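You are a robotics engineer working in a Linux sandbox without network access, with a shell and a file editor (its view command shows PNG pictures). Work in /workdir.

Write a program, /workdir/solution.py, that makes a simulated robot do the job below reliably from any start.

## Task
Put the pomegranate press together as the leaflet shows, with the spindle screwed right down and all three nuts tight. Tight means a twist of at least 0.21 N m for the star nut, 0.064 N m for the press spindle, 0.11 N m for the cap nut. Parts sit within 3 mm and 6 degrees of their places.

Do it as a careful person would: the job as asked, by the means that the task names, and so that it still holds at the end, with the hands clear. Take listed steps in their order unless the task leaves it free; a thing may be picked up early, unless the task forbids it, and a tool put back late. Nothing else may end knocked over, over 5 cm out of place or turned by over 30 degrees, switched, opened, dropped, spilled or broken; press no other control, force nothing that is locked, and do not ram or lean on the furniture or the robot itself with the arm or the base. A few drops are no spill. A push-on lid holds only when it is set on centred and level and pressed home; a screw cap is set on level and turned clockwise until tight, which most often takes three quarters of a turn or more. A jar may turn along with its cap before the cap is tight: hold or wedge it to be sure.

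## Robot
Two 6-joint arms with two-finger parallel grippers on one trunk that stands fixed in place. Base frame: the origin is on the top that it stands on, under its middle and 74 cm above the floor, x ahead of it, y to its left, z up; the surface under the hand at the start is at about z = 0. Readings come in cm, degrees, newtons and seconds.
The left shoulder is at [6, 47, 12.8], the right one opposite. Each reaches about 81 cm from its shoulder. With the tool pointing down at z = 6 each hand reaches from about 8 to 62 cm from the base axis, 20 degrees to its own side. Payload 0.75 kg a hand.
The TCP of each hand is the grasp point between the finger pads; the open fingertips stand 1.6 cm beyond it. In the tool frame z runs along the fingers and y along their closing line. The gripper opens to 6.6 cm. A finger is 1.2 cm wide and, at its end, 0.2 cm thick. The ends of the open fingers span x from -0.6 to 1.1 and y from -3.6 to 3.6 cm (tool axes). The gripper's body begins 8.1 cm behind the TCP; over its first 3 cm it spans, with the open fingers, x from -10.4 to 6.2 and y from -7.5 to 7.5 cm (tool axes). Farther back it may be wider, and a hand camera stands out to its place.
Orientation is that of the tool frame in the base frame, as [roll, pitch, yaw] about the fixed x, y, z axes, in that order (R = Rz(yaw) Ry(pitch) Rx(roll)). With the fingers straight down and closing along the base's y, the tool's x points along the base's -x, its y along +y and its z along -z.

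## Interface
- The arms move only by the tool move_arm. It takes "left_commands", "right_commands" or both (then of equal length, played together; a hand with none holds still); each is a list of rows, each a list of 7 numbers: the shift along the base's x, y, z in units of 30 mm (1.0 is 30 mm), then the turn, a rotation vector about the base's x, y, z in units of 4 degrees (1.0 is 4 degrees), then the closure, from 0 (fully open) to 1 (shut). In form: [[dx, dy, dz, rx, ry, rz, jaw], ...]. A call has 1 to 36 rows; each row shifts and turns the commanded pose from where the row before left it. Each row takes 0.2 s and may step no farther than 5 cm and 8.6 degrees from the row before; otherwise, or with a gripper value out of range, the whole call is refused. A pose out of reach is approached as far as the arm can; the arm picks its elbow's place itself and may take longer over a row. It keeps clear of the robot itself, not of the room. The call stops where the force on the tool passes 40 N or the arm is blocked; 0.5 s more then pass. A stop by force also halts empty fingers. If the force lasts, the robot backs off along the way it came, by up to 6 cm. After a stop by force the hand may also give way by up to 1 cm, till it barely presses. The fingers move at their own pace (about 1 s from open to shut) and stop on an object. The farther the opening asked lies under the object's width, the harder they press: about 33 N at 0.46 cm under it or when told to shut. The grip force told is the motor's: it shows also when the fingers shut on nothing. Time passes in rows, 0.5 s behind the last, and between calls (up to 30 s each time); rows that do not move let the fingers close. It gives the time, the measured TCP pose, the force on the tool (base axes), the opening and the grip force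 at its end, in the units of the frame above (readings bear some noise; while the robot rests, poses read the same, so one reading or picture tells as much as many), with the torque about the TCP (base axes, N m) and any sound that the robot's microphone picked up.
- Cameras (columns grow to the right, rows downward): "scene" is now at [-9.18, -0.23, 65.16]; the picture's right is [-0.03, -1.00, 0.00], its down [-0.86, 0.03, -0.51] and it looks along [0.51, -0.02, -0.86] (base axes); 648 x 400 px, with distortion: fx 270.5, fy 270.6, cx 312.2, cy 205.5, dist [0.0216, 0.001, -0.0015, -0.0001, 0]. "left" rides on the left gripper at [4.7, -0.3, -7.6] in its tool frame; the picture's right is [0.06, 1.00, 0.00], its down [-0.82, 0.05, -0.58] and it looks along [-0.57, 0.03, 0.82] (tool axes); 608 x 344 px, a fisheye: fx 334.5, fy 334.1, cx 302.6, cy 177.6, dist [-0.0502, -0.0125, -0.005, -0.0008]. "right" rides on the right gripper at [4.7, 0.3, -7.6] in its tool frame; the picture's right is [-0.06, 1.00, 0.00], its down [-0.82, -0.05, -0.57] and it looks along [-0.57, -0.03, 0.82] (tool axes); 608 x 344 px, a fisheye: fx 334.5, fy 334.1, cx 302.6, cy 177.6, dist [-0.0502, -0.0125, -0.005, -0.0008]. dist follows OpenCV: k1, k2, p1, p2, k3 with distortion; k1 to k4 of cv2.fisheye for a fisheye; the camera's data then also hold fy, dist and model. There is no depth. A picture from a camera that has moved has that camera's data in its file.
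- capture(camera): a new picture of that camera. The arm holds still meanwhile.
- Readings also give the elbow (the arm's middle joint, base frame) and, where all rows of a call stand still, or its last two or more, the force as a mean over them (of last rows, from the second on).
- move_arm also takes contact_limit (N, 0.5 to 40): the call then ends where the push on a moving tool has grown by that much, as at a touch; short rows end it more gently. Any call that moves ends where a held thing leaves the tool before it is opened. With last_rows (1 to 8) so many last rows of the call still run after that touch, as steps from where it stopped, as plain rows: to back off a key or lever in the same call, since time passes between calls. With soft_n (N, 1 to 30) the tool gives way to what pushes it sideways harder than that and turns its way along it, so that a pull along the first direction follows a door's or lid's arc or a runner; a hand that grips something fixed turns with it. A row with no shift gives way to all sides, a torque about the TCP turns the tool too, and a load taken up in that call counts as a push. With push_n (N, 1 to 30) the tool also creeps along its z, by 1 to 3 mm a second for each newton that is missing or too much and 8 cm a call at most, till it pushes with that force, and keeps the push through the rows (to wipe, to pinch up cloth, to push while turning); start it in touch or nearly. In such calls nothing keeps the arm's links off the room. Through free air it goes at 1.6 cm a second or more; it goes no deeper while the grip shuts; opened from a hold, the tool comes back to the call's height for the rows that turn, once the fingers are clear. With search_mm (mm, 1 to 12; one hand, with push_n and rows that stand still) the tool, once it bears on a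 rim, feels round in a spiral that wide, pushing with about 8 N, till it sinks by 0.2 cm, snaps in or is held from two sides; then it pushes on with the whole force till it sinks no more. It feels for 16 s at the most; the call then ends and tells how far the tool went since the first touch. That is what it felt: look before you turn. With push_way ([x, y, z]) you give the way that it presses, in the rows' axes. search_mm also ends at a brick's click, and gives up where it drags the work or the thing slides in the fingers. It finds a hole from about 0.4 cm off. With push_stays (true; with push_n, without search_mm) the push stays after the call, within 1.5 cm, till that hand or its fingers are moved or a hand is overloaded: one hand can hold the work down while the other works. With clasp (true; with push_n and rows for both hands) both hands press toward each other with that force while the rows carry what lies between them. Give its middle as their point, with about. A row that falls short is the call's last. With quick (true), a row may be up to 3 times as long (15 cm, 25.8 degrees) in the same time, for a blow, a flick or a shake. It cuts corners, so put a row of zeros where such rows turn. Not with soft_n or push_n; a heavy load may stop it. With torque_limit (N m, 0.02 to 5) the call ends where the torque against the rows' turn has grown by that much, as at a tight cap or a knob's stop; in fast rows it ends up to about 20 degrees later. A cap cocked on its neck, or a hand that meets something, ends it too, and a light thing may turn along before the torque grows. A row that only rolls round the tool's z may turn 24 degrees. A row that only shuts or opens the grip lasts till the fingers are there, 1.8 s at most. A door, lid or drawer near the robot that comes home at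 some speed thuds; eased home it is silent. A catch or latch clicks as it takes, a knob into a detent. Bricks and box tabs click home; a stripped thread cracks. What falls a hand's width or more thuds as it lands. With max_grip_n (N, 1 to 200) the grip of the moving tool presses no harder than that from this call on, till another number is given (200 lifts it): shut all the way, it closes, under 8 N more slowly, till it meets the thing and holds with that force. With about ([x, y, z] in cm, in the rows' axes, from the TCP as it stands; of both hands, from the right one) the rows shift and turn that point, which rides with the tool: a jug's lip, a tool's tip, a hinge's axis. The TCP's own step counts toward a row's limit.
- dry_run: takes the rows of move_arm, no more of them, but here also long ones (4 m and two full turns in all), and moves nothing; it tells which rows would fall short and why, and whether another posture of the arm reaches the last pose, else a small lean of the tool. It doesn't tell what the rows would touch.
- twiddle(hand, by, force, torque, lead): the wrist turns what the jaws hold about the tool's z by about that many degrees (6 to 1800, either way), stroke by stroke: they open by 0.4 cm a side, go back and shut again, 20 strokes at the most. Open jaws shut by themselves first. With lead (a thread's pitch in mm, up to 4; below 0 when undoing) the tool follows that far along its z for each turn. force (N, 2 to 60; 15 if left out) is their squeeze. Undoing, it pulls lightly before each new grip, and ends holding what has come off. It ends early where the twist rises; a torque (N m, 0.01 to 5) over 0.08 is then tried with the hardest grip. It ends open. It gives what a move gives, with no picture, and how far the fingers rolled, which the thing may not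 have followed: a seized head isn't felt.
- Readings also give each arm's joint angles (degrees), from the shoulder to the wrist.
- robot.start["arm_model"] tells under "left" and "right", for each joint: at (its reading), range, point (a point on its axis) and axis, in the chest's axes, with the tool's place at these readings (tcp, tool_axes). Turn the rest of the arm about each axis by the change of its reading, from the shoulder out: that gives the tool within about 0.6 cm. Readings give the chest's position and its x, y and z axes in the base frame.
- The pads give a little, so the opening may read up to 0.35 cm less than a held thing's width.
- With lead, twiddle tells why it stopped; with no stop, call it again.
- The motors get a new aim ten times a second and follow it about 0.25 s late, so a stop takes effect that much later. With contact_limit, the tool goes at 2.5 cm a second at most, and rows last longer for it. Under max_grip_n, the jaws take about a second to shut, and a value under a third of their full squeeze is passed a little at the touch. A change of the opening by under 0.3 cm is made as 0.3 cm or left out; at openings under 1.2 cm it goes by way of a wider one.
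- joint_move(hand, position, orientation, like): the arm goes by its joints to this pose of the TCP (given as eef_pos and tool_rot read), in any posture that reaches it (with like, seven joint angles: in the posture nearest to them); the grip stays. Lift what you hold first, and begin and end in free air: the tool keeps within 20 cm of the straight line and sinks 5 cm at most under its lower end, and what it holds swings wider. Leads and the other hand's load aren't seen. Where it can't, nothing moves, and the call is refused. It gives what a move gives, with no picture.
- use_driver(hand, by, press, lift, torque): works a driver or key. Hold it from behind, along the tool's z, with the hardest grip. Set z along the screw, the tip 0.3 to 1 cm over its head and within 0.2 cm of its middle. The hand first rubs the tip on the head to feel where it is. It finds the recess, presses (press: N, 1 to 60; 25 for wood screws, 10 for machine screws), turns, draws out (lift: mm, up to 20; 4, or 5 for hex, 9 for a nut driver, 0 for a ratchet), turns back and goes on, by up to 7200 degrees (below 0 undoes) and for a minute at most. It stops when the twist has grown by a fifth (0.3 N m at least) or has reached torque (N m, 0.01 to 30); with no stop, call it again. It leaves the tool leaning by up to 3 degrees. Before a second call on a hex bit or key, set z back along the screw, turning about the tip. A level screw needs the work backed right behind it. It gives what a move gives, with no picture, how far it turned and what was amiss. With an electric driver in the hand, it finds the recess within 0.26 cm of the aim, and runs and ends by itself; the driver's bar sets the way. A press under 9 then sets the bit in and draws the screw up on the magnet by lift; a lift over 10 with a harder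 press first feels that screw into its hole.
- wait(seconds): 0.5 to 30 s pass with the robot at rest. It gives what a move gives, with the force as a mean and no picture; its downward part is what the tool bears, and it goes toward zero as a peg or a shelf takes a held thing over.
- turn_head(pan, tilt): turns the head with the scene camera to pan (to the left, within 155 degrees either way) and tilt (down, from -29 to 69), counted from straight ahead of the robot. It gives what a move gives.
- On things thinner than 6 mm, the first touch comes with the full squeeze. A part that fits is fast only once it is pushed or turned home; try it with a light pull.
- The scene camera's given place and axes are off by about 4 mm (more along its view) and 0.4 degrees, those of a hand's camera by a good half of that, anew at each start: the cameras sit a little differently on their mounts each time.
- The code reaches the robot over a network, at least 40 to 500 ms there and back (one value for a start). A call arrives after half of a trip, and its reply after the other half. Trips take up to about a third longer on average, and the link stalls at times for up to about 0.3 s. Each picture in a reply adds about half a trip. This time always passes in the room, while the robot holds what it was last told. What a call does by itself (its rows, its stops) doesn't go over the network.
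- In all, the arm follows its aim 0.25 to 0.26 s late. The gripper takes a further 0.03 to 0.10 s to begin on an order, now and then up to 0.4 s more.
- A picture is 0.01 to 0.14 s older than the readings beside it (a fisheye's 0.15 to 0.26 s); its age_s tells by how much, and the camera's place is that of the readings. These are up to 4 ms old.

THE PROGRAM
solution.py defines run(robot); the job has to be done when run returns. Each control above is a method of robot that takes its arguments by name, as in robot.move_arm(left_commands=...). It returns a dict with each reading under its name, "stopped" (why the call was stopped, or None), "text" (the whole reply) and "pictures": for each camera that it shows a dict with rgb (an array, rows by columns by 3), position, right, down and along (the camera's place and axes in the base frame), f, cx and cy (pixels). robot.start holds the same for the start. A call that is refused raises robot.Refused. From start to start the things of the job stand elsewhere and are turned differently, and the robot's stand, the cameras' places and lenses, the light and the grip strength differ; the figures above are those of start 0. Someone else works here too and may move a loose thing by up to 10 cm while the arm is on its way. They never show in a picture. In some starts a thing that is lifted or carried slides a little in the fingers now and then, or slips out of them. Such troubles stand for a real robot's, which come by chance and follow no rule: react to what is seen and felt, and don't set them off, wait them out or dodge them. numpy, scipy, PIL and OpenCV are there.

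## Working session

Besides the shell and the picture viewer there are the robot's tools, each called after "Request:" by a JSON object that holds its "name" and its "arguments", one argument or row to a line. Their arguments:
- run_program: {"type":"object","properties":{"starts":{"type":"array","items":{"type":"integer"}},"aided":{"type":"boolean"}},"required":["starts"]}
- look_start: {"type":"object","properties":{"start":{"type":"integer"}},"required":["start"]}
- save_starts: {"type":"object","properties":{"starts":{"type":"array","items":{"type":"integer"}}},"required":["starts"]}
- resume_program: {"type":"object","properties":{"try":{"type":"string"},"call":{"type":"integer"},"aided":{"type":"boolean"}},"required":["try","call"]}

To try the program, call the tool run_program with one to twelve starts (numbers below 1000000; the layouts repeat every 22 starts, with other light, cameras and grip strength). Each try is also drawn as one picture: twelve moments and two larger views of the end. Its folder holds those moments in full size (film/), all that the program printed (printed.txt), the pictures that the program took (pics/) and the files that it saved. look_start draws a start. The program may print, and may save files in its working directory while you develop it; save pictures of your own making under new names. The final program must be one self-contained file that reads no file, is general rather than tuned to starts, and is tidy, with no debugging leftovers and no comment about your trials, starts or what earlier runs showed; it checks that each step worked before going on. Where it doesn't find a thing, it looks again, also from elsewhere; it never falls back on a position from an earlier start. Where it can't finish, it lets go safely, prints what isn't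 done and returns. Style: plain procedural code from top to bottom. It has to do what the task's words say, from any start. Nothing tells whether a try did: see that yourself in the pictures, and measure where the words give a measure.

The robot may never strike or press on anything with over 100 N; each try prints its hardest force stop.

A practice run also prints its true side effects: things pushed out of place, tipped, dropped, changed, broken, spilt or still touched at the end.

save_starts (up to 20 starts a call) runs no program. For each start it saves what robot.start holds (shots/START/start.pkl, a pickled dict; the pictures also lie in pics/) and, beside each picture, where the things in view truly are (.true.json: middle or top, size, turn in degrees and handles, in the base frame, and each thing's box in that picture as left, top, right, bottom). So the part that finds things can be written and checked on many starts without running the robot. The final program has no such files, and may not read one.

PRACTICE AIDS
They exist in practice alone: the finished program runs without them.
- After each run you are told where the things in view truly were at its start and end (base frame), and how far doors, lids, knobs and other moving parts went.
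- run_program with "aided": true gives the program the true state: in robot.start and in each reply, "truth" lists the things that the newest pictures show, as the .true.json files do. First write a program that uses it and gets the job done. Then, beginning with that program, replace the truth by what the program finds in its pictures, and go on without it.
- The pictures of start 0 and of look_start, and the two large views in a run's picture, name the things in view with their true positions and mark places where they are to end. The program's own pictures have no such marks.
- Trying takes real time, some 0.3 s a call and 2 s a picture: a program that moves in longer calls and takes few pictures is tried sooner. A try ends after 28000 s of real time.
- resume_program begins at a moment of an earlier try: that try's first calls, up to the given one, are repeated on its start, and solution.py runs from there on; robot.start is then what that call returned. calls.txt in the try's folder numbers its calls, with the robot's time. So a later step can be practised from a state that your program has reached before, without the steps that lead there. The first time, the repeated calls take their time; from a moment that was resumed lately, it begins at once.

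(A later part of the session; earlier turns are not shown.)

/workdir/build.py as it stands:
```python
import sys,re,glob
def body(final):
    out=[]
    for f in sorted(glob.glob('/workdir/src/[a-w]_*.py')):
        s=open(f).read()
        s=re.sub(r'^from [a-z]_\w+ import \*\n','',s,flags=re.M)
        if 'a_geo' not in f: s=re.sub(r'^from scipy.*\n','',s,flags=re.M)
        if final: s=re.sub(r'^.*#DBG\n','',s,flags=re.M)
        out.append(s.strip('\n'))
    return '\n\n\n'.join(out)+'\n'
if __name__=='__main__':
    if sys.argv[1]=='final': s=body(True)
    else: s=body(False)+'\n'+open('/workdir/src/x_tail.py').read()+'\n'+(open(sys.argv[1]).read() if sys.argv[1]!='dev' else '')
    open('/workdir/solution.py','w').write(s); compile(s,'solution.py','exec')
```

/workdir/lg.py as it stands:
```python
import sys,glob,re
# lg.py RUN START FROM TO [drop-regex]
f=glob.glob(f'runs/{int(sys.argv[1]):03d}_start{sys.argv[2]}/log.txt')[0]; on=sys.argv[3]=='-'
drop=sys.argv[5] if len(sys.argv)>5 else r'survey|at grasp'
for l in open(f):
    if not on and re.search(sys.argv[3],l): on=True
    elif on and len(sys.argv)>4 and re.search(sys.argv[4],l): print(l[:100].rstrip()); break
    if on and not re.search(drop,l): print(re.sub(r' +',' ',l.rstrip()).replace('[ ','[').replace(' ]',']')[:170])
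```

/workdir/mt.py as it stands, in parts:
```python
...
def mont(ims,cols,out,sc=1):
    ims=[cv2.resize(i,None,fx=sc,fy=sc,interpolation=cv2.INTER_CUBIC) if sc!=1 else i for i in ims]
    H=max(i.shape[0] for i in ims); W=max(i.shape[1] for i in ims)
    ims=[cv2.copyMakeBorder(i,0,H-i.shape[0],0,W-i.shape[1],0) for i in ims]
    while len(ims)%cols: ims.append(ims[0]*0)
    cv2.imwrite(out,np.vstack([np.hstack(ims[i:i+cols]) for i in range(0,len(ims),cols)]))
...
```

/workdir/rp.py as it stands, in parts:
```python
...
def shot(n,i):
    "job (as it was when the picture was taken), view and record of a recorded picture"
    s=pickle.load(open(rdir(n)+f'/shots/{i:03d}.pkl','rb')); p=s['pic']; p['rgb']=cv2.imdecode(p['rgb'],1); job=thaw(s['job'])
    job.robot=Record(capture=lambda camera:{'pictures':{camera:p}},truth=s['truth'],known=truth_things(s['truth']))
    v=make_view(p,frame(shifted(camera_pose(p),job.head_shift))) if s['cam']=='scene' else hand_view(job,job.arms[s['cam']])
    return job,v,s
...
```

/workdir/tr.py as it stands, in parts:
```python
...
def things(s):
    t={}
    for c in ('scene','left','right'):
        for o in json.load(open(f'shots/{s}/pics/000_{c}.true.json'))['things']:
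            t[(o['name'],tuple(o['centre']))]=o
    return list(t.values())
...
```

```bash
cd /workdir; cat src/i_find.py
```

```text
from h_look import *
from scipy.ndimage import binary_fill_holes, maximum_filter
# ---------------------------------------------------------------- finding things on the table

CELL = 0.3
TABLE = np.stack(np.meshgrid(np.arange(-4, 74, CELL), np.arange(-75, 52, CELL), [0.0], indexing="ij"), -1)[:, :, 0]


def look(colour, level, turns=(0,), rest=np.eye(4), least=0.19, sure=0.19, perch=0.0):
    """colour: (low, high) of brightness, redness and yellowness against the table's; level: the height of the outline;
    rest: how it lies; least: the score that counts as a find; sure: the match that bears it out from close by;
    perch: the height of things that it may lie on."""
    return Record(low=np.array(colour[0]), high=np.array(colour[1]), level=level, turns=turns, rest=rest, least=least,
                  sure=sure, perch=perch)


RED = (-1.6, 0.3, -0.5), (0.3, 1.4, -0.1)
STEEL = (-1.2, -0.25, -0.35), (0.7, -0.08, -0.12)
PALE = (-0.5, -0.25, -0.35), (0.7, -0.06, -0.08)
SHINY = (-1.2, -0.25, -0.4), (1.0, -0.05, -0.08)
WHITE = (0.12, -0.25, -0.35), (0.9, -0.08, -0.12)
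DARK = (-1.8, -0.25, -0.4), (-0.45, -0.04, -0.08)
BROWN = (-1.3, 0.06, -0.08), (-0.45, 0.25, 0.15)
SHADED = (-1.1, -0.08, -0.12), (-0.4, 0.05, 0.1)
GOLD = (-1.2, -0.05, 0.22), (0.7, 0.4, 2.0)
WOOD = (-0.5, -0.04, -0.06), (0.4, 0.05, 0.12)
ALL_ROUND = range(0, 360, 15)
LYING_SPINDLE = pose((0, 0, 1.3)) @ nod(90) @ pose((0, 0, -5))
LOOKS = {
    "base": look(RED, 1.3, ALL_ROUND),
    "leaflet": look(PALE, 0, (-4, 4), least=0.1),
    "rack": look(BROWN, 0.8, ALL_ROUND),
    "bar": look(RED, 1.3, range(0, 180, 10), sure=0.28),
    "pan": look(STEEL, 0.8, ALL_ROUND),
    "grip": look(RED, 1.0),
    "basket": look(SHADED, 5.5),
    "disc": look(WHITE, 1.0, sure=0.28),
    "plunger": look(DARK, 0.45),
    "catcher": look(STEEL, 2.0, sure=0.23),
    "cup": look(PALE, 4.0, sure=0.23),
    "star": look(DARK, 1.2, sure=0.23),
    "cap": look(GOLD, 0.9, sure=0.23),
    "spindle": look(SHINY, 1.3, rest=LYING_SPINDLE, least=0.12),
    "washer": look(GOLD, 0.2, sure=0.23, perch=1.5),
    "tube": look(SHINY, 0.8, range(0, 180, 15), pose((0, 0, 0.8)) @ nod(90) @ pose((0, 0, -4.55))),
}
LARGE = ("base", "leaflet", "rack", "bar", "pan")
ANY_TURN = {"star": (-20, 0, 20), "grip": range(-40, 41, 10), "spindle": (-30, 0, 30)}


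def tints(view):
    """Brightness, redness and yellowness of each pixel, as logarithms and against those of the wooden table."""
    if not hasattr(view, "tints"):
        r, g, b = np.moveaxis(np.log(view.light) / GAMMA, -1, 0)
        raw = np.stack([g, r - g, g - b], -1)
        pixels = pixels_of(view, TABLE[::3, ::3])
        some = sample(raw, pixels[in_picture(view.lens, pixels)])
        wood = some[np.all(np.abs(some - (4.9, 0.23, 0.35)) < (0.7, 0.11, 0.14), axis=1)]
        wood = wood[wood[:, 0] > np.median(wood[:, 0]) - 0.25] if len(wood) else np.array([(4.9, 0.23, 0.35)])
        view.tints = (raw - np.median(wood, 0)).astype(np.float32)
        for _ in range(2):
            bare = likeness(view, *WOOD)[::4, ::4, None]
            drift = cv2.GaussianBlur(view.tints[::4, ::4] * bare, (0, 0), 6) / (cv2.GaussianBlur(bare, (0, 0), 6)[..., None] + 0.05)
            view.tints -= cv2.resize(drift, tuple(view.lens.size))
    return view.tints


def likeness(view, low, high):
    """From 0 to 1, how well each pixel lies within these tints."""
    beyond = np.maximum(np.maximum(low - tints(view), tints(view) - high), 0) / (0.12, 0.04, 0.05)
    return np.exp(-0.5 * (beyond ** 2).sum(-1)).astype(np.float32)


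def shows(view, pixels):
    return in_picture(view.lens, pixels, 0) & (True if view.mask is None else sample(view.mask, pixels) < 0.5)


def from_above(view, image, level):
    """An image of this view as seen from above at one height."""
    pixels = pixels_of(view, TABLE + UP * level)
    return sample(image, pixels) * shows(view, pixels)


def on_floor(view, pixels):
    """The points of the table's plane that these pixels show."""
    camera = world(view.camera)
    rays = pixel_rays(view.lens, pixels) @ camera[:3, :3].T
    return (camera[:3, 3] + rays * camera[2, 3] / np.maximum(-rays[:, 2:], 0.01)).reshape(pixels.shape[:-1] + (3,))


def table_edge(view):
    """Where the wooden table ends on the right."""
    wood = from_above(view, likeness(view, *WOOD), 0)[(TABLE[:, 0, 0] > 26) & (TABLE[:, 0, 0] < 66)]
    return float(TABLE[0, np.argmax(wood.mean(0) > 0.4), 1])


def wall_foot(view, edge):
    """How far ahead the table and the counter beside it meet the wall."""
    ground = lattice((65, 80), (edge - 14, edge + 20), (0, 0), 0.25).reshape(-1, 61, 3)
    strip = cv2.GaussianBlur(sample(tints(view), pixels_of(view, ground)), (0, 0), 2)
    change = np.abs(np.gradient(strip[..., 1:], axis=1)).sum(-1)
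    return float(ground[0, np.argmax(np.minimum(change, 0.025).mean(0)), 0])


def middle_of(shape, T):
    corners = apply(T, shape.corners)
    return (corners.max(0) + corners.min(0)) / 2


def outline_filter(shape, T):
    """Weights that reward a colour within the shape's outline from above and punish it just outside."""
    half = int(norm(apply(T, shape.corners)[:, :2]).max() / CELL) + 6
    x, y = np.mgrid[-half:half + 1, -half:half + 1] * CELL
    eye, back = UP * 900, inv(T)
    rays = (np.stack([x, y, 0 * x], -1).reshape(-1, 3) - eye) @ T[:3, :3]
    inside = binary_fill_holes(first_hit(shape, apply(back, eye), rays).reshape(x.shape) < 9)
    around = maximum_filter(inside, 9) & ~maximum_filter(inside, 3)
    return (inside / inside.sum() - 0.8 * around / around.sum()).astype(np.float32)


def coloured_places(job, view, kind, hidden):
    """Poses at which the view has a patch with the colour and the outline of this kind of thing, the best first."""
    spec = LOOKS[kind]
    like, open_ = likeness(view, spec.low, spec.high), 1 - hidden.astype(np.float32)
    guessed = cv2.GaussianBlur(like * open_, (0, 0), 2) / (cv2.GaussianBlur(open_, (0, 0), 2) + 0.05)
    image = from_above(view, np.where(hidden, guessed, like), spec.level)
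    weights = outline_filter(SHAPES[kind], spec.rest)
    centre, size = ((len(weights) - 1) / 2,) * 2, weights.shape
    scores = np.array([cv2.filter2D(image, -1, cv2.warpAffine(weights, cv2.getRotationMatrix2D(centre, turn, 1), size),
                                    borderType=cv2.BORDER_CONSTANT) for turn in spec.turns])
    on_table = (TABLE[..., 1] > job.edge - 1) & (TABLE[..., 0] < job.wall - 3)
    peaks = np.argwhere((scores == maximum_filter(scores, (3, 11, 11), mode="wrap")) & (scores > 0.15) & on_table)
    peaks = sorted(map(tuple, peaks), key=lambda peak: -scores[peak])[:40]
    return [flat(*TABLE[i, j], spec.turns[k]) @ spec.rest for k, i, j in peaks]


def match_on_table(view, thing, T, solids, radius, turns=(0,)):
    """Slides and turns a thing from the pose T till it fits the view. Gives the match and the pose."""
    turn = 0 if thing.kind in ROUND and tilt_of(T) < 20 else 10
    spot = frame(pose(middle_of(thing.shape, T)), (radius, radius, 0.1, 0.3, 0.3, turn))
    body = frame(inv(spot.T) @ T, parent=spot, shape=thing.shape)
    body.name = thing.name  #DBG
    return search(view, spot, [body], solids, radius, turns), world(body)


def silhouette(view, solids, pixels):
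    """How far off the solids are met behind these pixels; inf where none is."""
    camera = world(view.camera)
    rays, depth = pixel_rays(view.lens, pixels) @ camera[:3, :3].T, np.full(len(pixels), np.inf)
    for solid in solids:
        back = inv(world(solid))
        depth = np.minimum(depth, first_hit(solid.shape, apply(back, camera[:3, 3]), rays @ back[:3, :3].T))
    return depth


def hidden_by(view, solids):
    """The pixels that show these solids."""
    pixels = np.stack(np.meshgrid(*(np.arange(0.5, size, 2) for size in view.lens.size)), -1)
    met = silhouette(view, solids, pixels.reshape(-1, 2)).reshape(pixels.shape[:2]) < np.inf
    return np.kron(met, np.ones((2, 2), bool))


def robot_solids():
    return [frame(pose((x, y, 0)), shape=turned([(r + 1, 0), (r + 1, min(top, 20)), (0, min(top, 20))], []))
            for x, y, r, top in ROBOT_POSTS]


def colour_match(view, kind, T, solids, edge):
    """From 0 to 1, how well a thing at T has its own colour within its outline and bare table around it.

    A standing tube mirrors its surroundings and has no colour of its own."""
    if kind == "tube" and tilt_of(T) < 20:
        return 0.9
    corners = pixels_of(view, apply(T, SHAPES[kind].corners))
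    low, high = corners.min(0), corners.max(0)
    step = max(0.7, np.sqrt(np.prod(high - low)) / 40)
    grid = np.stack(np.meshgrid(*(np.arange(a - 7 * step, b + 7 * step, step) for a, b in zip(low, high))), -1)
    own, others = (silhouette(view, bodies, grid.reshape(-1, 2)).reshape(grid.shape[:2])
                   for bodies in ([frame(T, shape=SHAPES[kind])], solids))
    inside, shown = binary_fill_holes(own < np.inf), shows(view, grid)
    around = maximum_filter(inside, 13) & ~maximum_filter(inside, 5) & shown & (others == np.inf)
    around &= on_floor(view, grid)[..., 1] > edge + 1
    seen = inside & shown & (others >= own)
    coloured = sample(likeness(view, LOOKS[kind].low, LOOKS[kind].high), grid)[seen].sum() / max(seen.sum(), 0.5 * inside.sum(), 1)
    bare = (sample(likeness(view, *WOOD), grid)[around].sum() + 8) / (around.sum() + 10)
    return float(coloured * bare)


def is_loose(thing):
    return thing.parent is None


def height_under(T, shape, others):
    """The height of the other things at the middle of a shape at T."""
    x, y, _ = middle_of(shape, T)
    return max([top for other in others for px, py, radius, top in posts_of(other) if np.hypot(x - px, y - py) < radius] + [0])


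def round_axis(radius, heights, angles=(0,)):
    """Places along an axis, across it and toward the eye."""
    return [(z, radius * np.sin(angle), radius * np.cos(angle)) for z in heights for angle in angles]


FLUTES = round_axis(1.3, np.linspace(-0.75, 0.7, 4), np.linspace(-0.75, 0.75, 6))
BESIDE_FLUTES = round_axis(1.3, (-1.35, 1.35), (-0.75, -0.55, 0.55, 0.75)) + round_axis(1.75, (-0.6, 0.5), (-1.57, 1.57))
SHAFT = round_axis(0.5, np.linspace(-4.65, -1.25, 9), (-0.4, 0.4))
BESIDE_SHAFT = round_axis(0.95, np.linspace(-4.5, -1.7, 4), (-1.57, 1.57)) + round_axis(0, (-5.5, -5.7, -5.9))
HEAD, BEYOND_HEAD = round_axis(0.25, (1.4, 1.9, 2.5, 2.9)), round_axis(0.3, (3.7, 4.1, 4.5))


def grain(view):
    """Each pixel's squared slopes in brightness (xx, xy, yy), and how much it looks like bright steel."""
    if not hasattr(view, "grain"):
        gx, gy = (cv2.Sobel(np.log(view.rgb.mean(-1) + 20), -1, dx, 1 - dx) / 8 for dx in (1, 0))
        view.grain = np.dstack([cv2.GaussianBlur(np.dstack([gx * gx, gx * gy, gy * gy]), (0, 0), 1.3), likeness(view, *SHINY)])
    return view.grain


def spindle_scores(view, places):
    """How well the view shows a lying spindle with its collar at each x, y, z and heading.

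    It mirrors the table, so its outline is faint; but its collar is fluted, and its thread ribbed and grey."""
    axis = np.c_[np.cos(np.radians(places[:, 3])), np.sin(np.radians(places[:, 3])), np.zeros(len(places))]
    across = unit(np.cross(axis, world(view.camera)[:3, 3] - places[:, :3]))

    def shown(probes, fluted=False):
        points = places[:, None, :3] + np.array(probes) @ np.stack([axis, across, np.cross(across, axis)], 1)
        pixels = pixels_of(view, points)
        dx, dy = np.moveaxis(unit(pixels_of(view, points + 0.05 * axis[:, None]) - pixels), -1, 0)
        xx, xy, yy, grey = np.moveaxis(sample(grain(view), pixels), -1, 0)
        along = np.maximum(xx * dx ** 2 + 2 * xy * dx * dy + yy * dy ** 2, 0)
        along, athwart = np.sqrt(along), np.sqrt(np.maximum(xx + yy - along, 0))
        stripes = np.maximum(athwart - along if fluted else along - athwart / 2, 0) ** 2
        stripes, seen = stripes / (stripes + 0.0009), shows(view, pixels)
        return ((stripes if fluted else 0.6 * stripes + 0.4 * grey) * seen).sum(1) / np.maximum(seen.sum(1), 0.7 * len(probes))

    collar = shown(FLUTES, True) - 0.8 * shown(BESIDE_FLUTES, True)
    ends = shown(SHAFT) - 0.8 * shown(BESIDE_SHAFT) + 0.4 * (shown(HEAD) - shown(BEYOND_HEAD))
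    return np.sqrt(np.maximum(collar, 0) * np.maximum(ends, 0))


def spot_spindle(job, view, spots):
    """The best score and pose for a spindle that lies with its collar near one of these spots, maybe on the rack."""
    rack = job.things["rack"]
    places = np.c_[spots, np.zeros(len(spots))][:, None] + np.outer(ALL_ROUND, (0, 0, 0, 1))
    near = np.array(list(itertools.product((-1, 0, 1), (-1, 0, 1), (0,), range(-32, 33, 16))))
    for step, keep in ((0.25, 12), (0.12, 4), (0.06, 1), (0, 1)):
        places = places.reshape(-1, 4)
        on_rack = np.all(np.abs(apply(inv(rack.T), places[:, :3])[:, :2] + (0.5, 0)) < (12.4, 3.4), axis=1) & rack.seen
        places[:, 2] = 1.3 + 0.78 * on_rack
        scores = np.concatenate([spindle_scores(view, some) for some in np.array_split(places, len(places) // 8000 + 1)])
        places = places[np.argsort(-scores)[:keep], None] + near * step
    x, y, z, heading = places[0, 0]
    return float(scores.max()), flat(x, y, z - 1.3, heading) @ LYING_SPINDLE


def lying_spindle(job, view, thing, solids):
    """Looks for the lying spindle wherever the table right under the camera is in plain view."""
    spots, eye = TABLE[::2, ::2].reshape(-1, 3), world(view.camera)[:3, 3]
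    keep = (spots[:, 1] > job.edge) & (norm(spots - eye) < min(38, 1.35 * eye[2]))
    for x, y, radius, *_ in ROBOT_POSTS + [(*place[:2], 1.5) for place in thing.not_at]:
        keep &= norm(spots[:, :2] - (x, y)) > radius + 1
    pixels = pixels_of(view, spots[keep, None] + np.c_[circle(1.6, 6), np.full(6, 1.7)])
    plain = shows(view, pixels) & (sample(hidden_by(view, solids + robot_solids()).astype(np.float32), pixels) < 0.5)
    return spot_spindle(job, view, spots[keep][plain.all(1)]) if plain.all(1).any() else (0.0, thing.T)


def sightings(job, view, thing, solids, hidden):
    """Where the view may show the thing, as (score, pose), the likeliest first."""
    spec, rack, found, poses = LOOKS[thing.kind], job.things["rack"], [], []
    if thing.kind == "spindle":
        score, T = lying_spindle(job, view, thing, [other for other in solids if other is not rack])
        found += [(score / 3, T)] * (score > 0.46)
    else:
        poses = [(T, height_under(T, thing.shape, solids)) for T in coloured_places(job, view, thing.kind, hidden)]
        poses = [raised(T, height) for T, height in poses if height <= spec.perch][:7]
    racked = [rack.T @ pose(place) for place in RACK_PLACES.get(thing.kind, []) if rack.seen]
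    poses += [T for T in racked if not height_under(T, thing.shape, [other for other in solids if other is not rack])]
    turns = (-5, 5) if len(spec.turns) > 1 else ANY_TURN.get(thing.kind, (0,))
    for T in poses:
        match, T = match_on_table(view, thing, T, solids, 9 if thing.kind == "leaflet" else 1.2, turns)
        if not any(norm((middle_of(thing.shape, T) - place)[:2]) < 1.2 for place in thing.not_at):
            home = rack if thing.kind in RACK_PLACES else job.things["base"]
            far = norm(T[:3, 3] - home.T[:3, 3]) / 65 * (home.seen and thing.kind not in LARGE)
            found.append((match * colour_match(view, thing.kind, T, solids, job.edge) / (1 + 2 * far ** 4), T))
    return sorted(found, key=lambda sighting: -sighting[0])


def stock_rack(job):
    """Puts the tubes and washers that have not left the rack on their places there."""
    rack = job.things["rack"]
    for kind in ("tube", "washer"):
        for number, place in enumerate(RACK_PLACES[kind], 1):
            thing = job.things[f"{kind} {number}"]
            if thing.racked:
                thing.T, thing.seen = rack.T @ pose(place), rack.seen


def note_place(thing, T):
    """Takes over where a thing is seen, unless it still lies where it was measured from close by."""
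    if not (thing.seen and thing.measured and norm((T - thing.T)[:2, 3]) < 2.5):
        thing.T, thing.seen, thing.measured = T, True, False


def assign(job, view, things):
    """Gives each of these things the sighting that suits all of them best, if there is one."""
    solids = [other for other in job.things.values() if other.seen and not any(other is thing for thing in things)]
    hidden = hidden_by(view, solids)
    seen = {thing.kind: sightings(job, view, thing, solids, hidden) for thing in things}
    places, options = [], {}
    for row, thing in enumerate(things):
        spec = LOOKS[thing.kind]
        for score, T in seen[thing.kind][::-1]:
            ray = unit(np.r_[middle_of(thing.shape, T)[:2], spec.level] - world(view.camera)[:3, 3])
            column = next((k for k, place in enumerate(places) if norm(place - ray) < 0.028), len(places))
            places[column:column + 1] = [ray]
            if score > spec.least:
                options[row, column] = score * (1.5 if thing.seen and norm((T - thing.T)[:2, 3]) < 2 else 1), T
    job.scores = {things[r].name: round(s, 2) for (r, c), (s, _) in sorted(options.items(), key=lambda o: o[1][0])}  #DBG
    worth = np.zeros((len(things), len(places) + len(things)))
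    for key, (score, _) in options.items():
        worth[key] = score
    for key in zip(*linear_sum_assignment(-worth)):
        if key in options:
            note_place(things[key[0]], options[key][1])


def map_clutter(job, view):
    """Posts over all that is neither bare table nor a known thing, as high as the head's view allows it to be."""
    known = [thing for thing in job.things.values() if thing.seen] + robot_solids()
    strange = (likeness(view, *WOOD) < 0.1) & ~maximum_filter(binary_fill_holes(hidden_by(view, known)), 9)
    strange = cv2.morphologyEx(strange.astype(np.float32), cv2.MORPH_OPEN, np.ones((3, 3)))
    ground = lattice((0, 70), (job.edge + 3, 58), (0, 0), 1.5)
    filled = np.array([sample(strange, pixels_of(view, ground + UP * z)) > 0.4 for z in range(27)])
    heights = np.cumprod(filled, axis=0).sum(0)
    job.clutter = [(x, y, 1.1, top if top > 24 else min(top + 1, 9)) for (x, y, _), top in zip(ground, heights) if top]
    job.clutter += [(x, job.edge - 17, 6, 14) for x in range(14, 75, 6)]


def head_view(job, pan=0):
    command(job, "turn_head", pan=pan, tilt=56)
    picture = job.robot.capture(camera="scene")["pictures"]["scene"]
    return make_view(picture, frame(shifted(camera_pose(picture), job.head_shift)))


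def follow_base(job, view, radius, turns):
    """Finds the base, with the parts on it, near its last place. Gives the match."""
    base = job.things["base"]
    base.prior, base.sigma = base.T, np.array([radius, radius, 0.1, 0.3, 0.3, 10])
    match = search(view, base, with_parts(job, base), [], radius, turns)
    base.T, base.sigma = flat(*base.T[:2, 3], 0, yaw_of(base.T)), np.zeros(6)
    return match


def survey(job, view):
    """Finds what is on the table in a picture of the head's camera."""
    solids, job.edge = [], table_edge(view)
    job.wall = wall_foot(view, job.edge) - 1
    for kind in LARGE:
        thing = job.things[kind]
        if kind == "base" and thing.seen:
            follow_base(job, view, 11, range(-24, 25, 6))
        elif is_loose(thing) and not (kind == "leaflet" and thing.seen):
            for score, T in sightings(job, view, thing, solids, hidden_by(view, solids))[:1]:
                if score > LOOKS[kind].least:
                    note_place(thing, T)
        if is_loose(thing) and thing.seen:
            solids += with_parts(job, thing)
    stock_rack(job)
    assign(job, view, [thing for thing in job.things.values()
                       if is_loose(thing) and not thing.racked and thing.kind not in LARGE + ("spindle",)])
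    map_clutter(job, view)


def lose_sight(thing):
    thing.not_at.append(middle_of(thing.shape, thing.T))
    thing.seen, thing.racked = False, thing.racked and len(thing.not_at) < 2
    return Trouble(f"the {thing.name} is not where it was seen")


def is_lying_spindle(thing):
    return thing.kind == "spindle" and thing.seen and tilt_of(thing.T) > 45


def measure_spindle(job, arm, thing):
    """Looks straight down on the lying spindle, and on the rack if that is beside it."""
    rack, middle = job.things["rack"], middle_of(thing.shape, thing.T)
    for distance in (16, 20):
        bring_camera(job, arm, middle, distance, tool_pose(middle, bearing(middle - SHOULDER[arm.side]), -30))
        view = hand_view(job, arm)
        if rack.seen and norm(middle - rack.T[:3, 3]) < 14:
            match, T = match_on_table(view, rack, rack.T, [], 1.5, (-2, 2))
            print('  rack', round(match, 2), as_six(inv(rack.T) @ T))  #DBG
            rack.T = flat(*T[:2, 3], 0, yaw_of(T)) if match > 0.3 else rack.T
            stock_rack(job)
        score, T = spot_spindle(job, view, middle + lattice((-4, 4), (-4, 4), (0, 0), 0.5))
        print('  spindle', round(score, 2), middle_of(thing.shape, T), round(bearing(T[:3, 2])))  #DBG
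        if score > 0.53:
            thing.T, thing.measured = T, True
            return
    raise lose_sight(thing)


def sweep(job, things, count):
    """Looks for things with the hands' cameras, first round the places where they are likeliest."""
    spots = [*lattice((6, 60), (job.edge + 8, 8), (0, 0), 14), *lattice((20, 60), (20, 34), (0, 0), 14)]
    spots += [thing.T[:3, 3] * (1, 1, 0) for thing in things if not thing.seen and thing.T[0, 3] < job.wall]
    for _ in range(count):
        lost = [thing for thing in things if not thing.seen]
        if not lost or not spots:
            break
        likeliest = lost[0].T[:3, 3] if lost[0].T[0, 3] < job.wall else job.things["rack"].T[:3, 3] + (3, 8, 0)
        spot = spots.pop(int(np.argmin(norm(np.array(spots) - likeliest))))
        arm, other = (job.arms[side] for side in ("left", "right")[::1 if spot[1] > 12 else -1])
        try:
            park(job, other)
            set_gap(job, arm, FULL_GAP)
            bring_camera(job, arm, spot, 27, tool_pose(spot, bearing(spot - SHOULDER[arm.side]), -15))
            assign(job, hand_view(job, arm), lost)
            print('  sweep', [thing.name for thing in lost], job.scores)  #DBG
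            for thing in filter(is_lying_spindle, lost):
                measure_spindle(job, arm, thing)
        except Trouble:
            continue
```

```bash
cd /workdir; python lg.py 32 174 '== star 2' 'xxx' | head -40 | cut -c1-190; grep -E "sweep|survey" runs/032_start174/log.txt | head -12 | cut -c1-200; cat ed.py
```

```text
== star 2 call 721 shot 153 t=1605.7
 sweep ['spindle'] {}
 sweep ['spindle'] {}
 sweep ['spindle'] {}
 sweep ['spindle'] {}
 sweep ['spindle'] {'spindle': 0.15}
 rack 0.28 [-0.19 -0.87 -0.02 0.01 0.07 -1.36]
 spindle 0.48 [60.54 -35.11 1.3] 2
 rack 0.32 [0.28 -0.82 0.02 -0.02 0.04 -1.25]
 spindle 0.56 [60.36 -35.11 1.3] 2
 grasp -9
 handover right 2.26 (2.6, array([12. , -16.33]))
 rack 0.14 [-0. -0.19 -0. 0. -0. 1.84]
 spindle 0.38 [60.4 -35.12 1.3] 1
 rack 0.32 [0.59 -0.6 -0. -0.02 -0. -0.93]
 spindle 0.44 [60.4 -35.06 1.3] 2
Trouble: the spindle is not where it was seen.
 ? call 743 shot 163 t 1668.0 est [56.27 -35.28 1.3] [([60.2, -36.8, 1.3], 90)]
 sweep ['spindle'] {}
 sweep ['spindle'] {}
 sweep ['spindle'] {}
 sweep ['spindle'] {}
 sweep ['spindle'] {}
 sweep ['spindle'] {}
 sweep ['spindle'] {}
 sweep ['spindle'] {}
 sweep ['spindle'] {}
 sweep ['spindle'] {}
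 sweep ['spindle'] {}
 sweep ['spindle'] {}
 sweep ['spindle'] {}
 sweep ['spindle'] {}
 sweep ['spindle'] {}
 sweep ['spindle'] {}
 sweep ['spindle'] {}
 sweep ['spindle'] {}
 sweep ['spindle'] {}
 sweep ['spindle'] {}
 sweep ['spindle'] {}
 sweep ['spindle'] {}
  survey {'catcher': 0.47, 'cup': 0.35, 'disc': 0.48, 'cap': 0.27, 'basket': 0.3, 'star 1': 0.37, 'star 2': 0.37, 'grip': 0.4, 'plunger': 0.47} ['spindle']
  sweep ['spindle'] {}
  sweep ['spindle'] {}
  sweep ['spindle'] {'spindle': 0.18}
  sweep ['spindle'] {}
  sweep ['spindle'] {'spindle': 0.17}
  survey {'catcher': 0.71, 'disc': 0.72, 'star 1': 0.57, 'star 2': 0.52, 'cap': 0.42, 'basket': 0.47, 'grip': 0.58, 'plunger': 0.69} ['spindle']
  survey {'disc': 0.71, 'star 1': 0.56, 'star 2': 0.53, 'cap': 0.42, 'basket': 0.46, 'grip': 0.58, 'plunger': 0.69} ['spindle']
  sweep ['spindle'] {}
  sweep ['spindle'] {}
  sweep ['spindle'] {}
  sweep ['spindle'] {}
def edit(f,*pairs):
    if '.' not in f: f=f'/workdir/src/{f}.py'
    s=open(f).read()
    for a,b in pairs:
        assert a in s,a
        s=s.replace(a,b)
    open(f,'w').write(s)
```

```bash
cd /workdir; cat > q28.py <<'E'
from rp import *
ims=[]
for i in (158,159,160,161,162,163):
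    job,v,s=shot((32,174),i)
    im=(255*(v.rgb[:,:,::-1]/255.)**.75).astype(np.uint8)[::-1,::-1].copy(); cv2.putText(im,str(i),(4,16),0,.6,(0,255,255),1); ims.append(im)
    print(i,[ (o['name'],o['centre'],o['yaw']) for o in s['truth'] if 'spindle' in o['name'] or 'rack' in o['name']],job.things['rack'].T[:2,3])
mont(ims,2,'v/o.png',1.2)
E
python q28.py
```

```text
158 [('press spindle', [60.0, -32.7, 1.3], -177.0)] [ 47.87 -36.32]
159 [('press spindle', [60.0, -32.7, 1.3], -177.0)] [ 47.87 -36.32]
160 [('press spindle', [60.0, -32.7, 1.3], -177.0)] [ 47.87 -36.32]
161 [('press spindle', [60.0, -32.7, 1.3], -177.0)] [ 47.05 -36.6 ]
162 [('press spindle', [60.0, -32.7, 1.3], -177.0)] [ 47.7  -36.19]
163 [('press spindle', [60.0, -32.7, 1.3], -177.0)] [ 47.7  -36.19]
```

View /workdir/v/o.png

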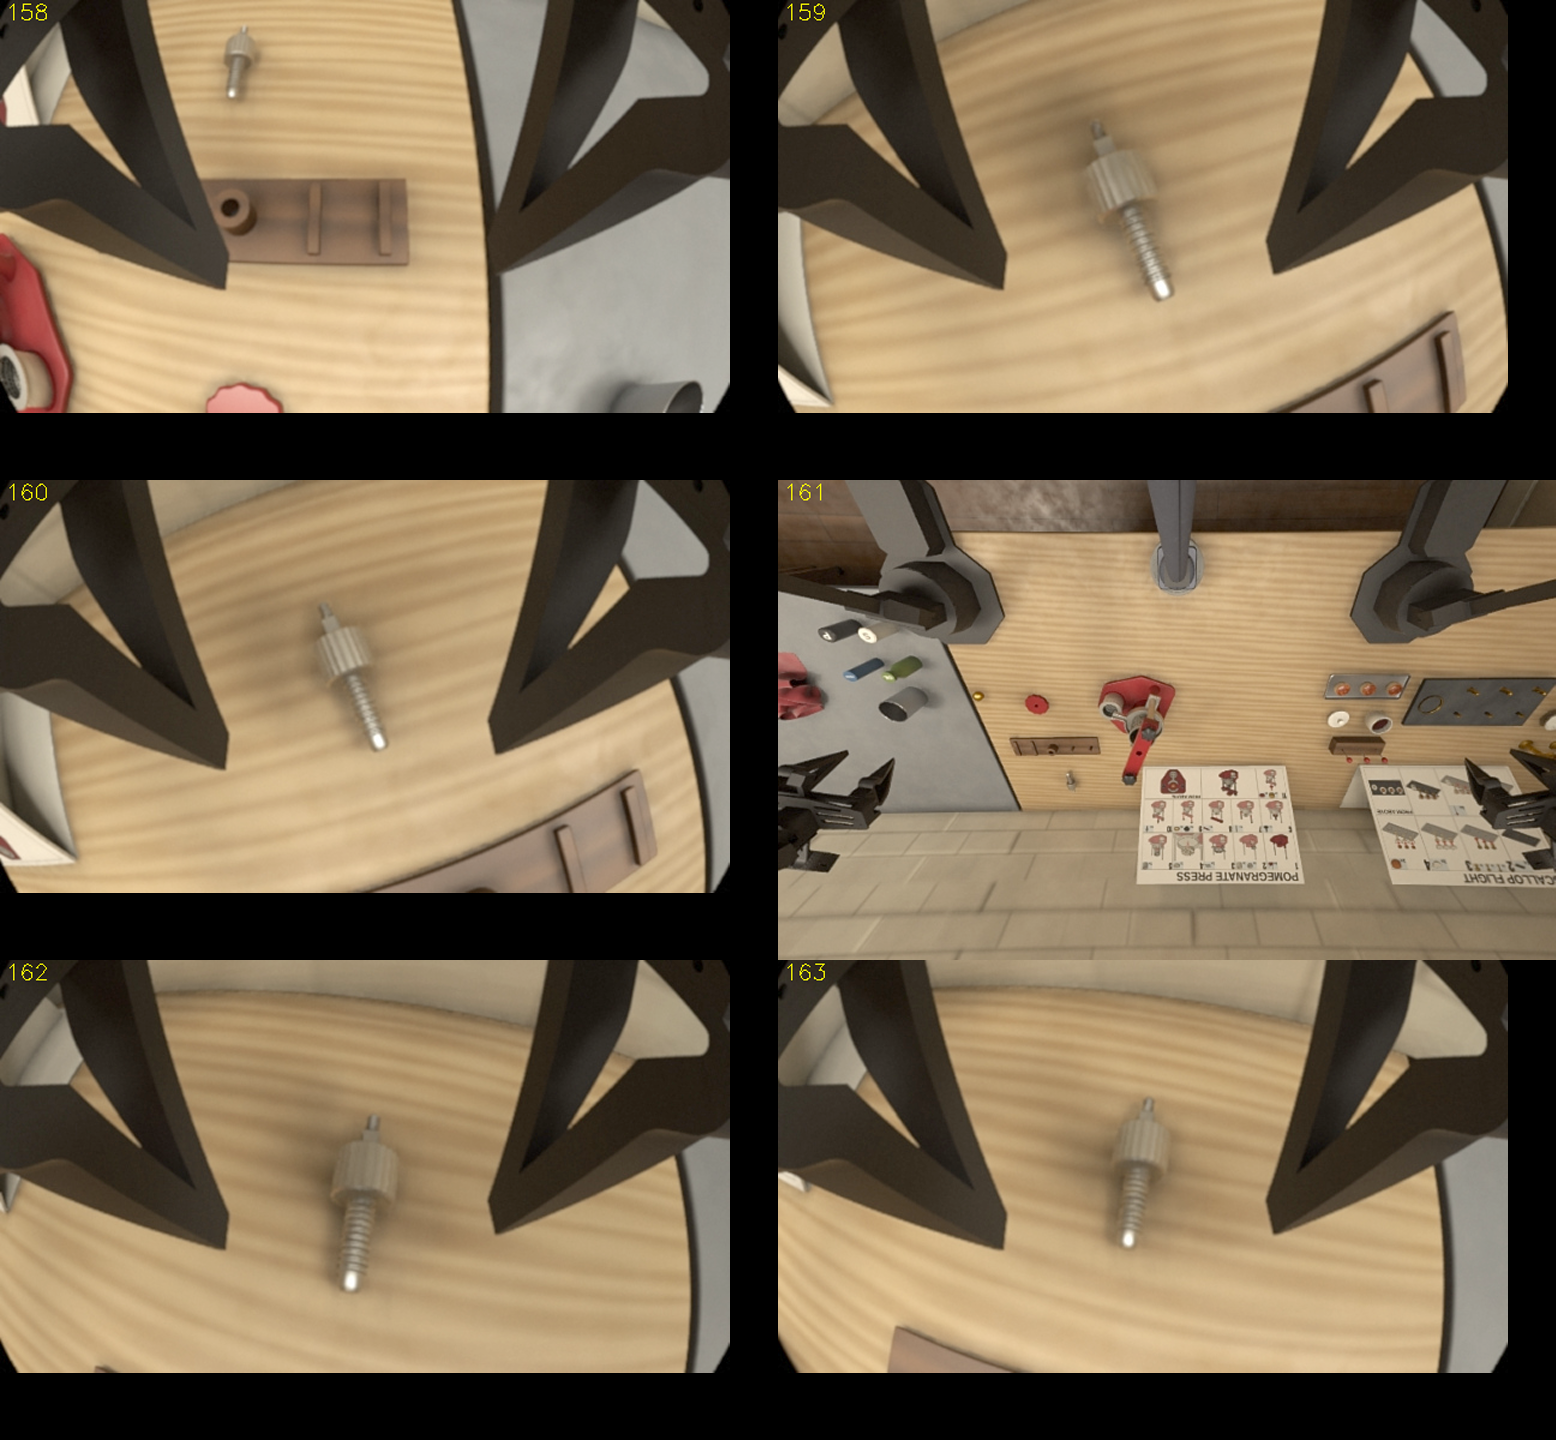

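```bash
cd /workdir && ls src && wc -l src/* && cat src/h_look.py
```

```text
__pycache__
a_geo.py
b_solid.py
c_arm.py
d_fit.py
e_parts.py
f_room.py
g_move.py
h_look.py
i_find.py
j_take.py
k_put.py
l_move.py
m_run.py
x_bot.py
x_cal.py
x_cam.py
x_dev.py
x_kin.py
x_tail.py
x_view.py
      0 src/__pycache__
    148 src/a_geo.py
    117 src/b_solid.py
     66 src/c_arm.py
    154 src/d_fit.py
    167 src/e_parts.py
    157 src/f_room.py
    224 src/g_move.py
    160 src/h_look.py
    424 src/i_find.py
    196 src/j_take.py
    383 src/k_put.py
    137 src/l_move.py
    179 src/m_run.py
     89 src/x_bot.py
     93 src/x_cal.py
     12 src/x_cam.py
     46 src/x_dev.py
     33 src/x_kin.py
     97 src/x_tail.py
     33 src/x_view.py
   2915 totalwc: src/__pycache__: Is a directory
```

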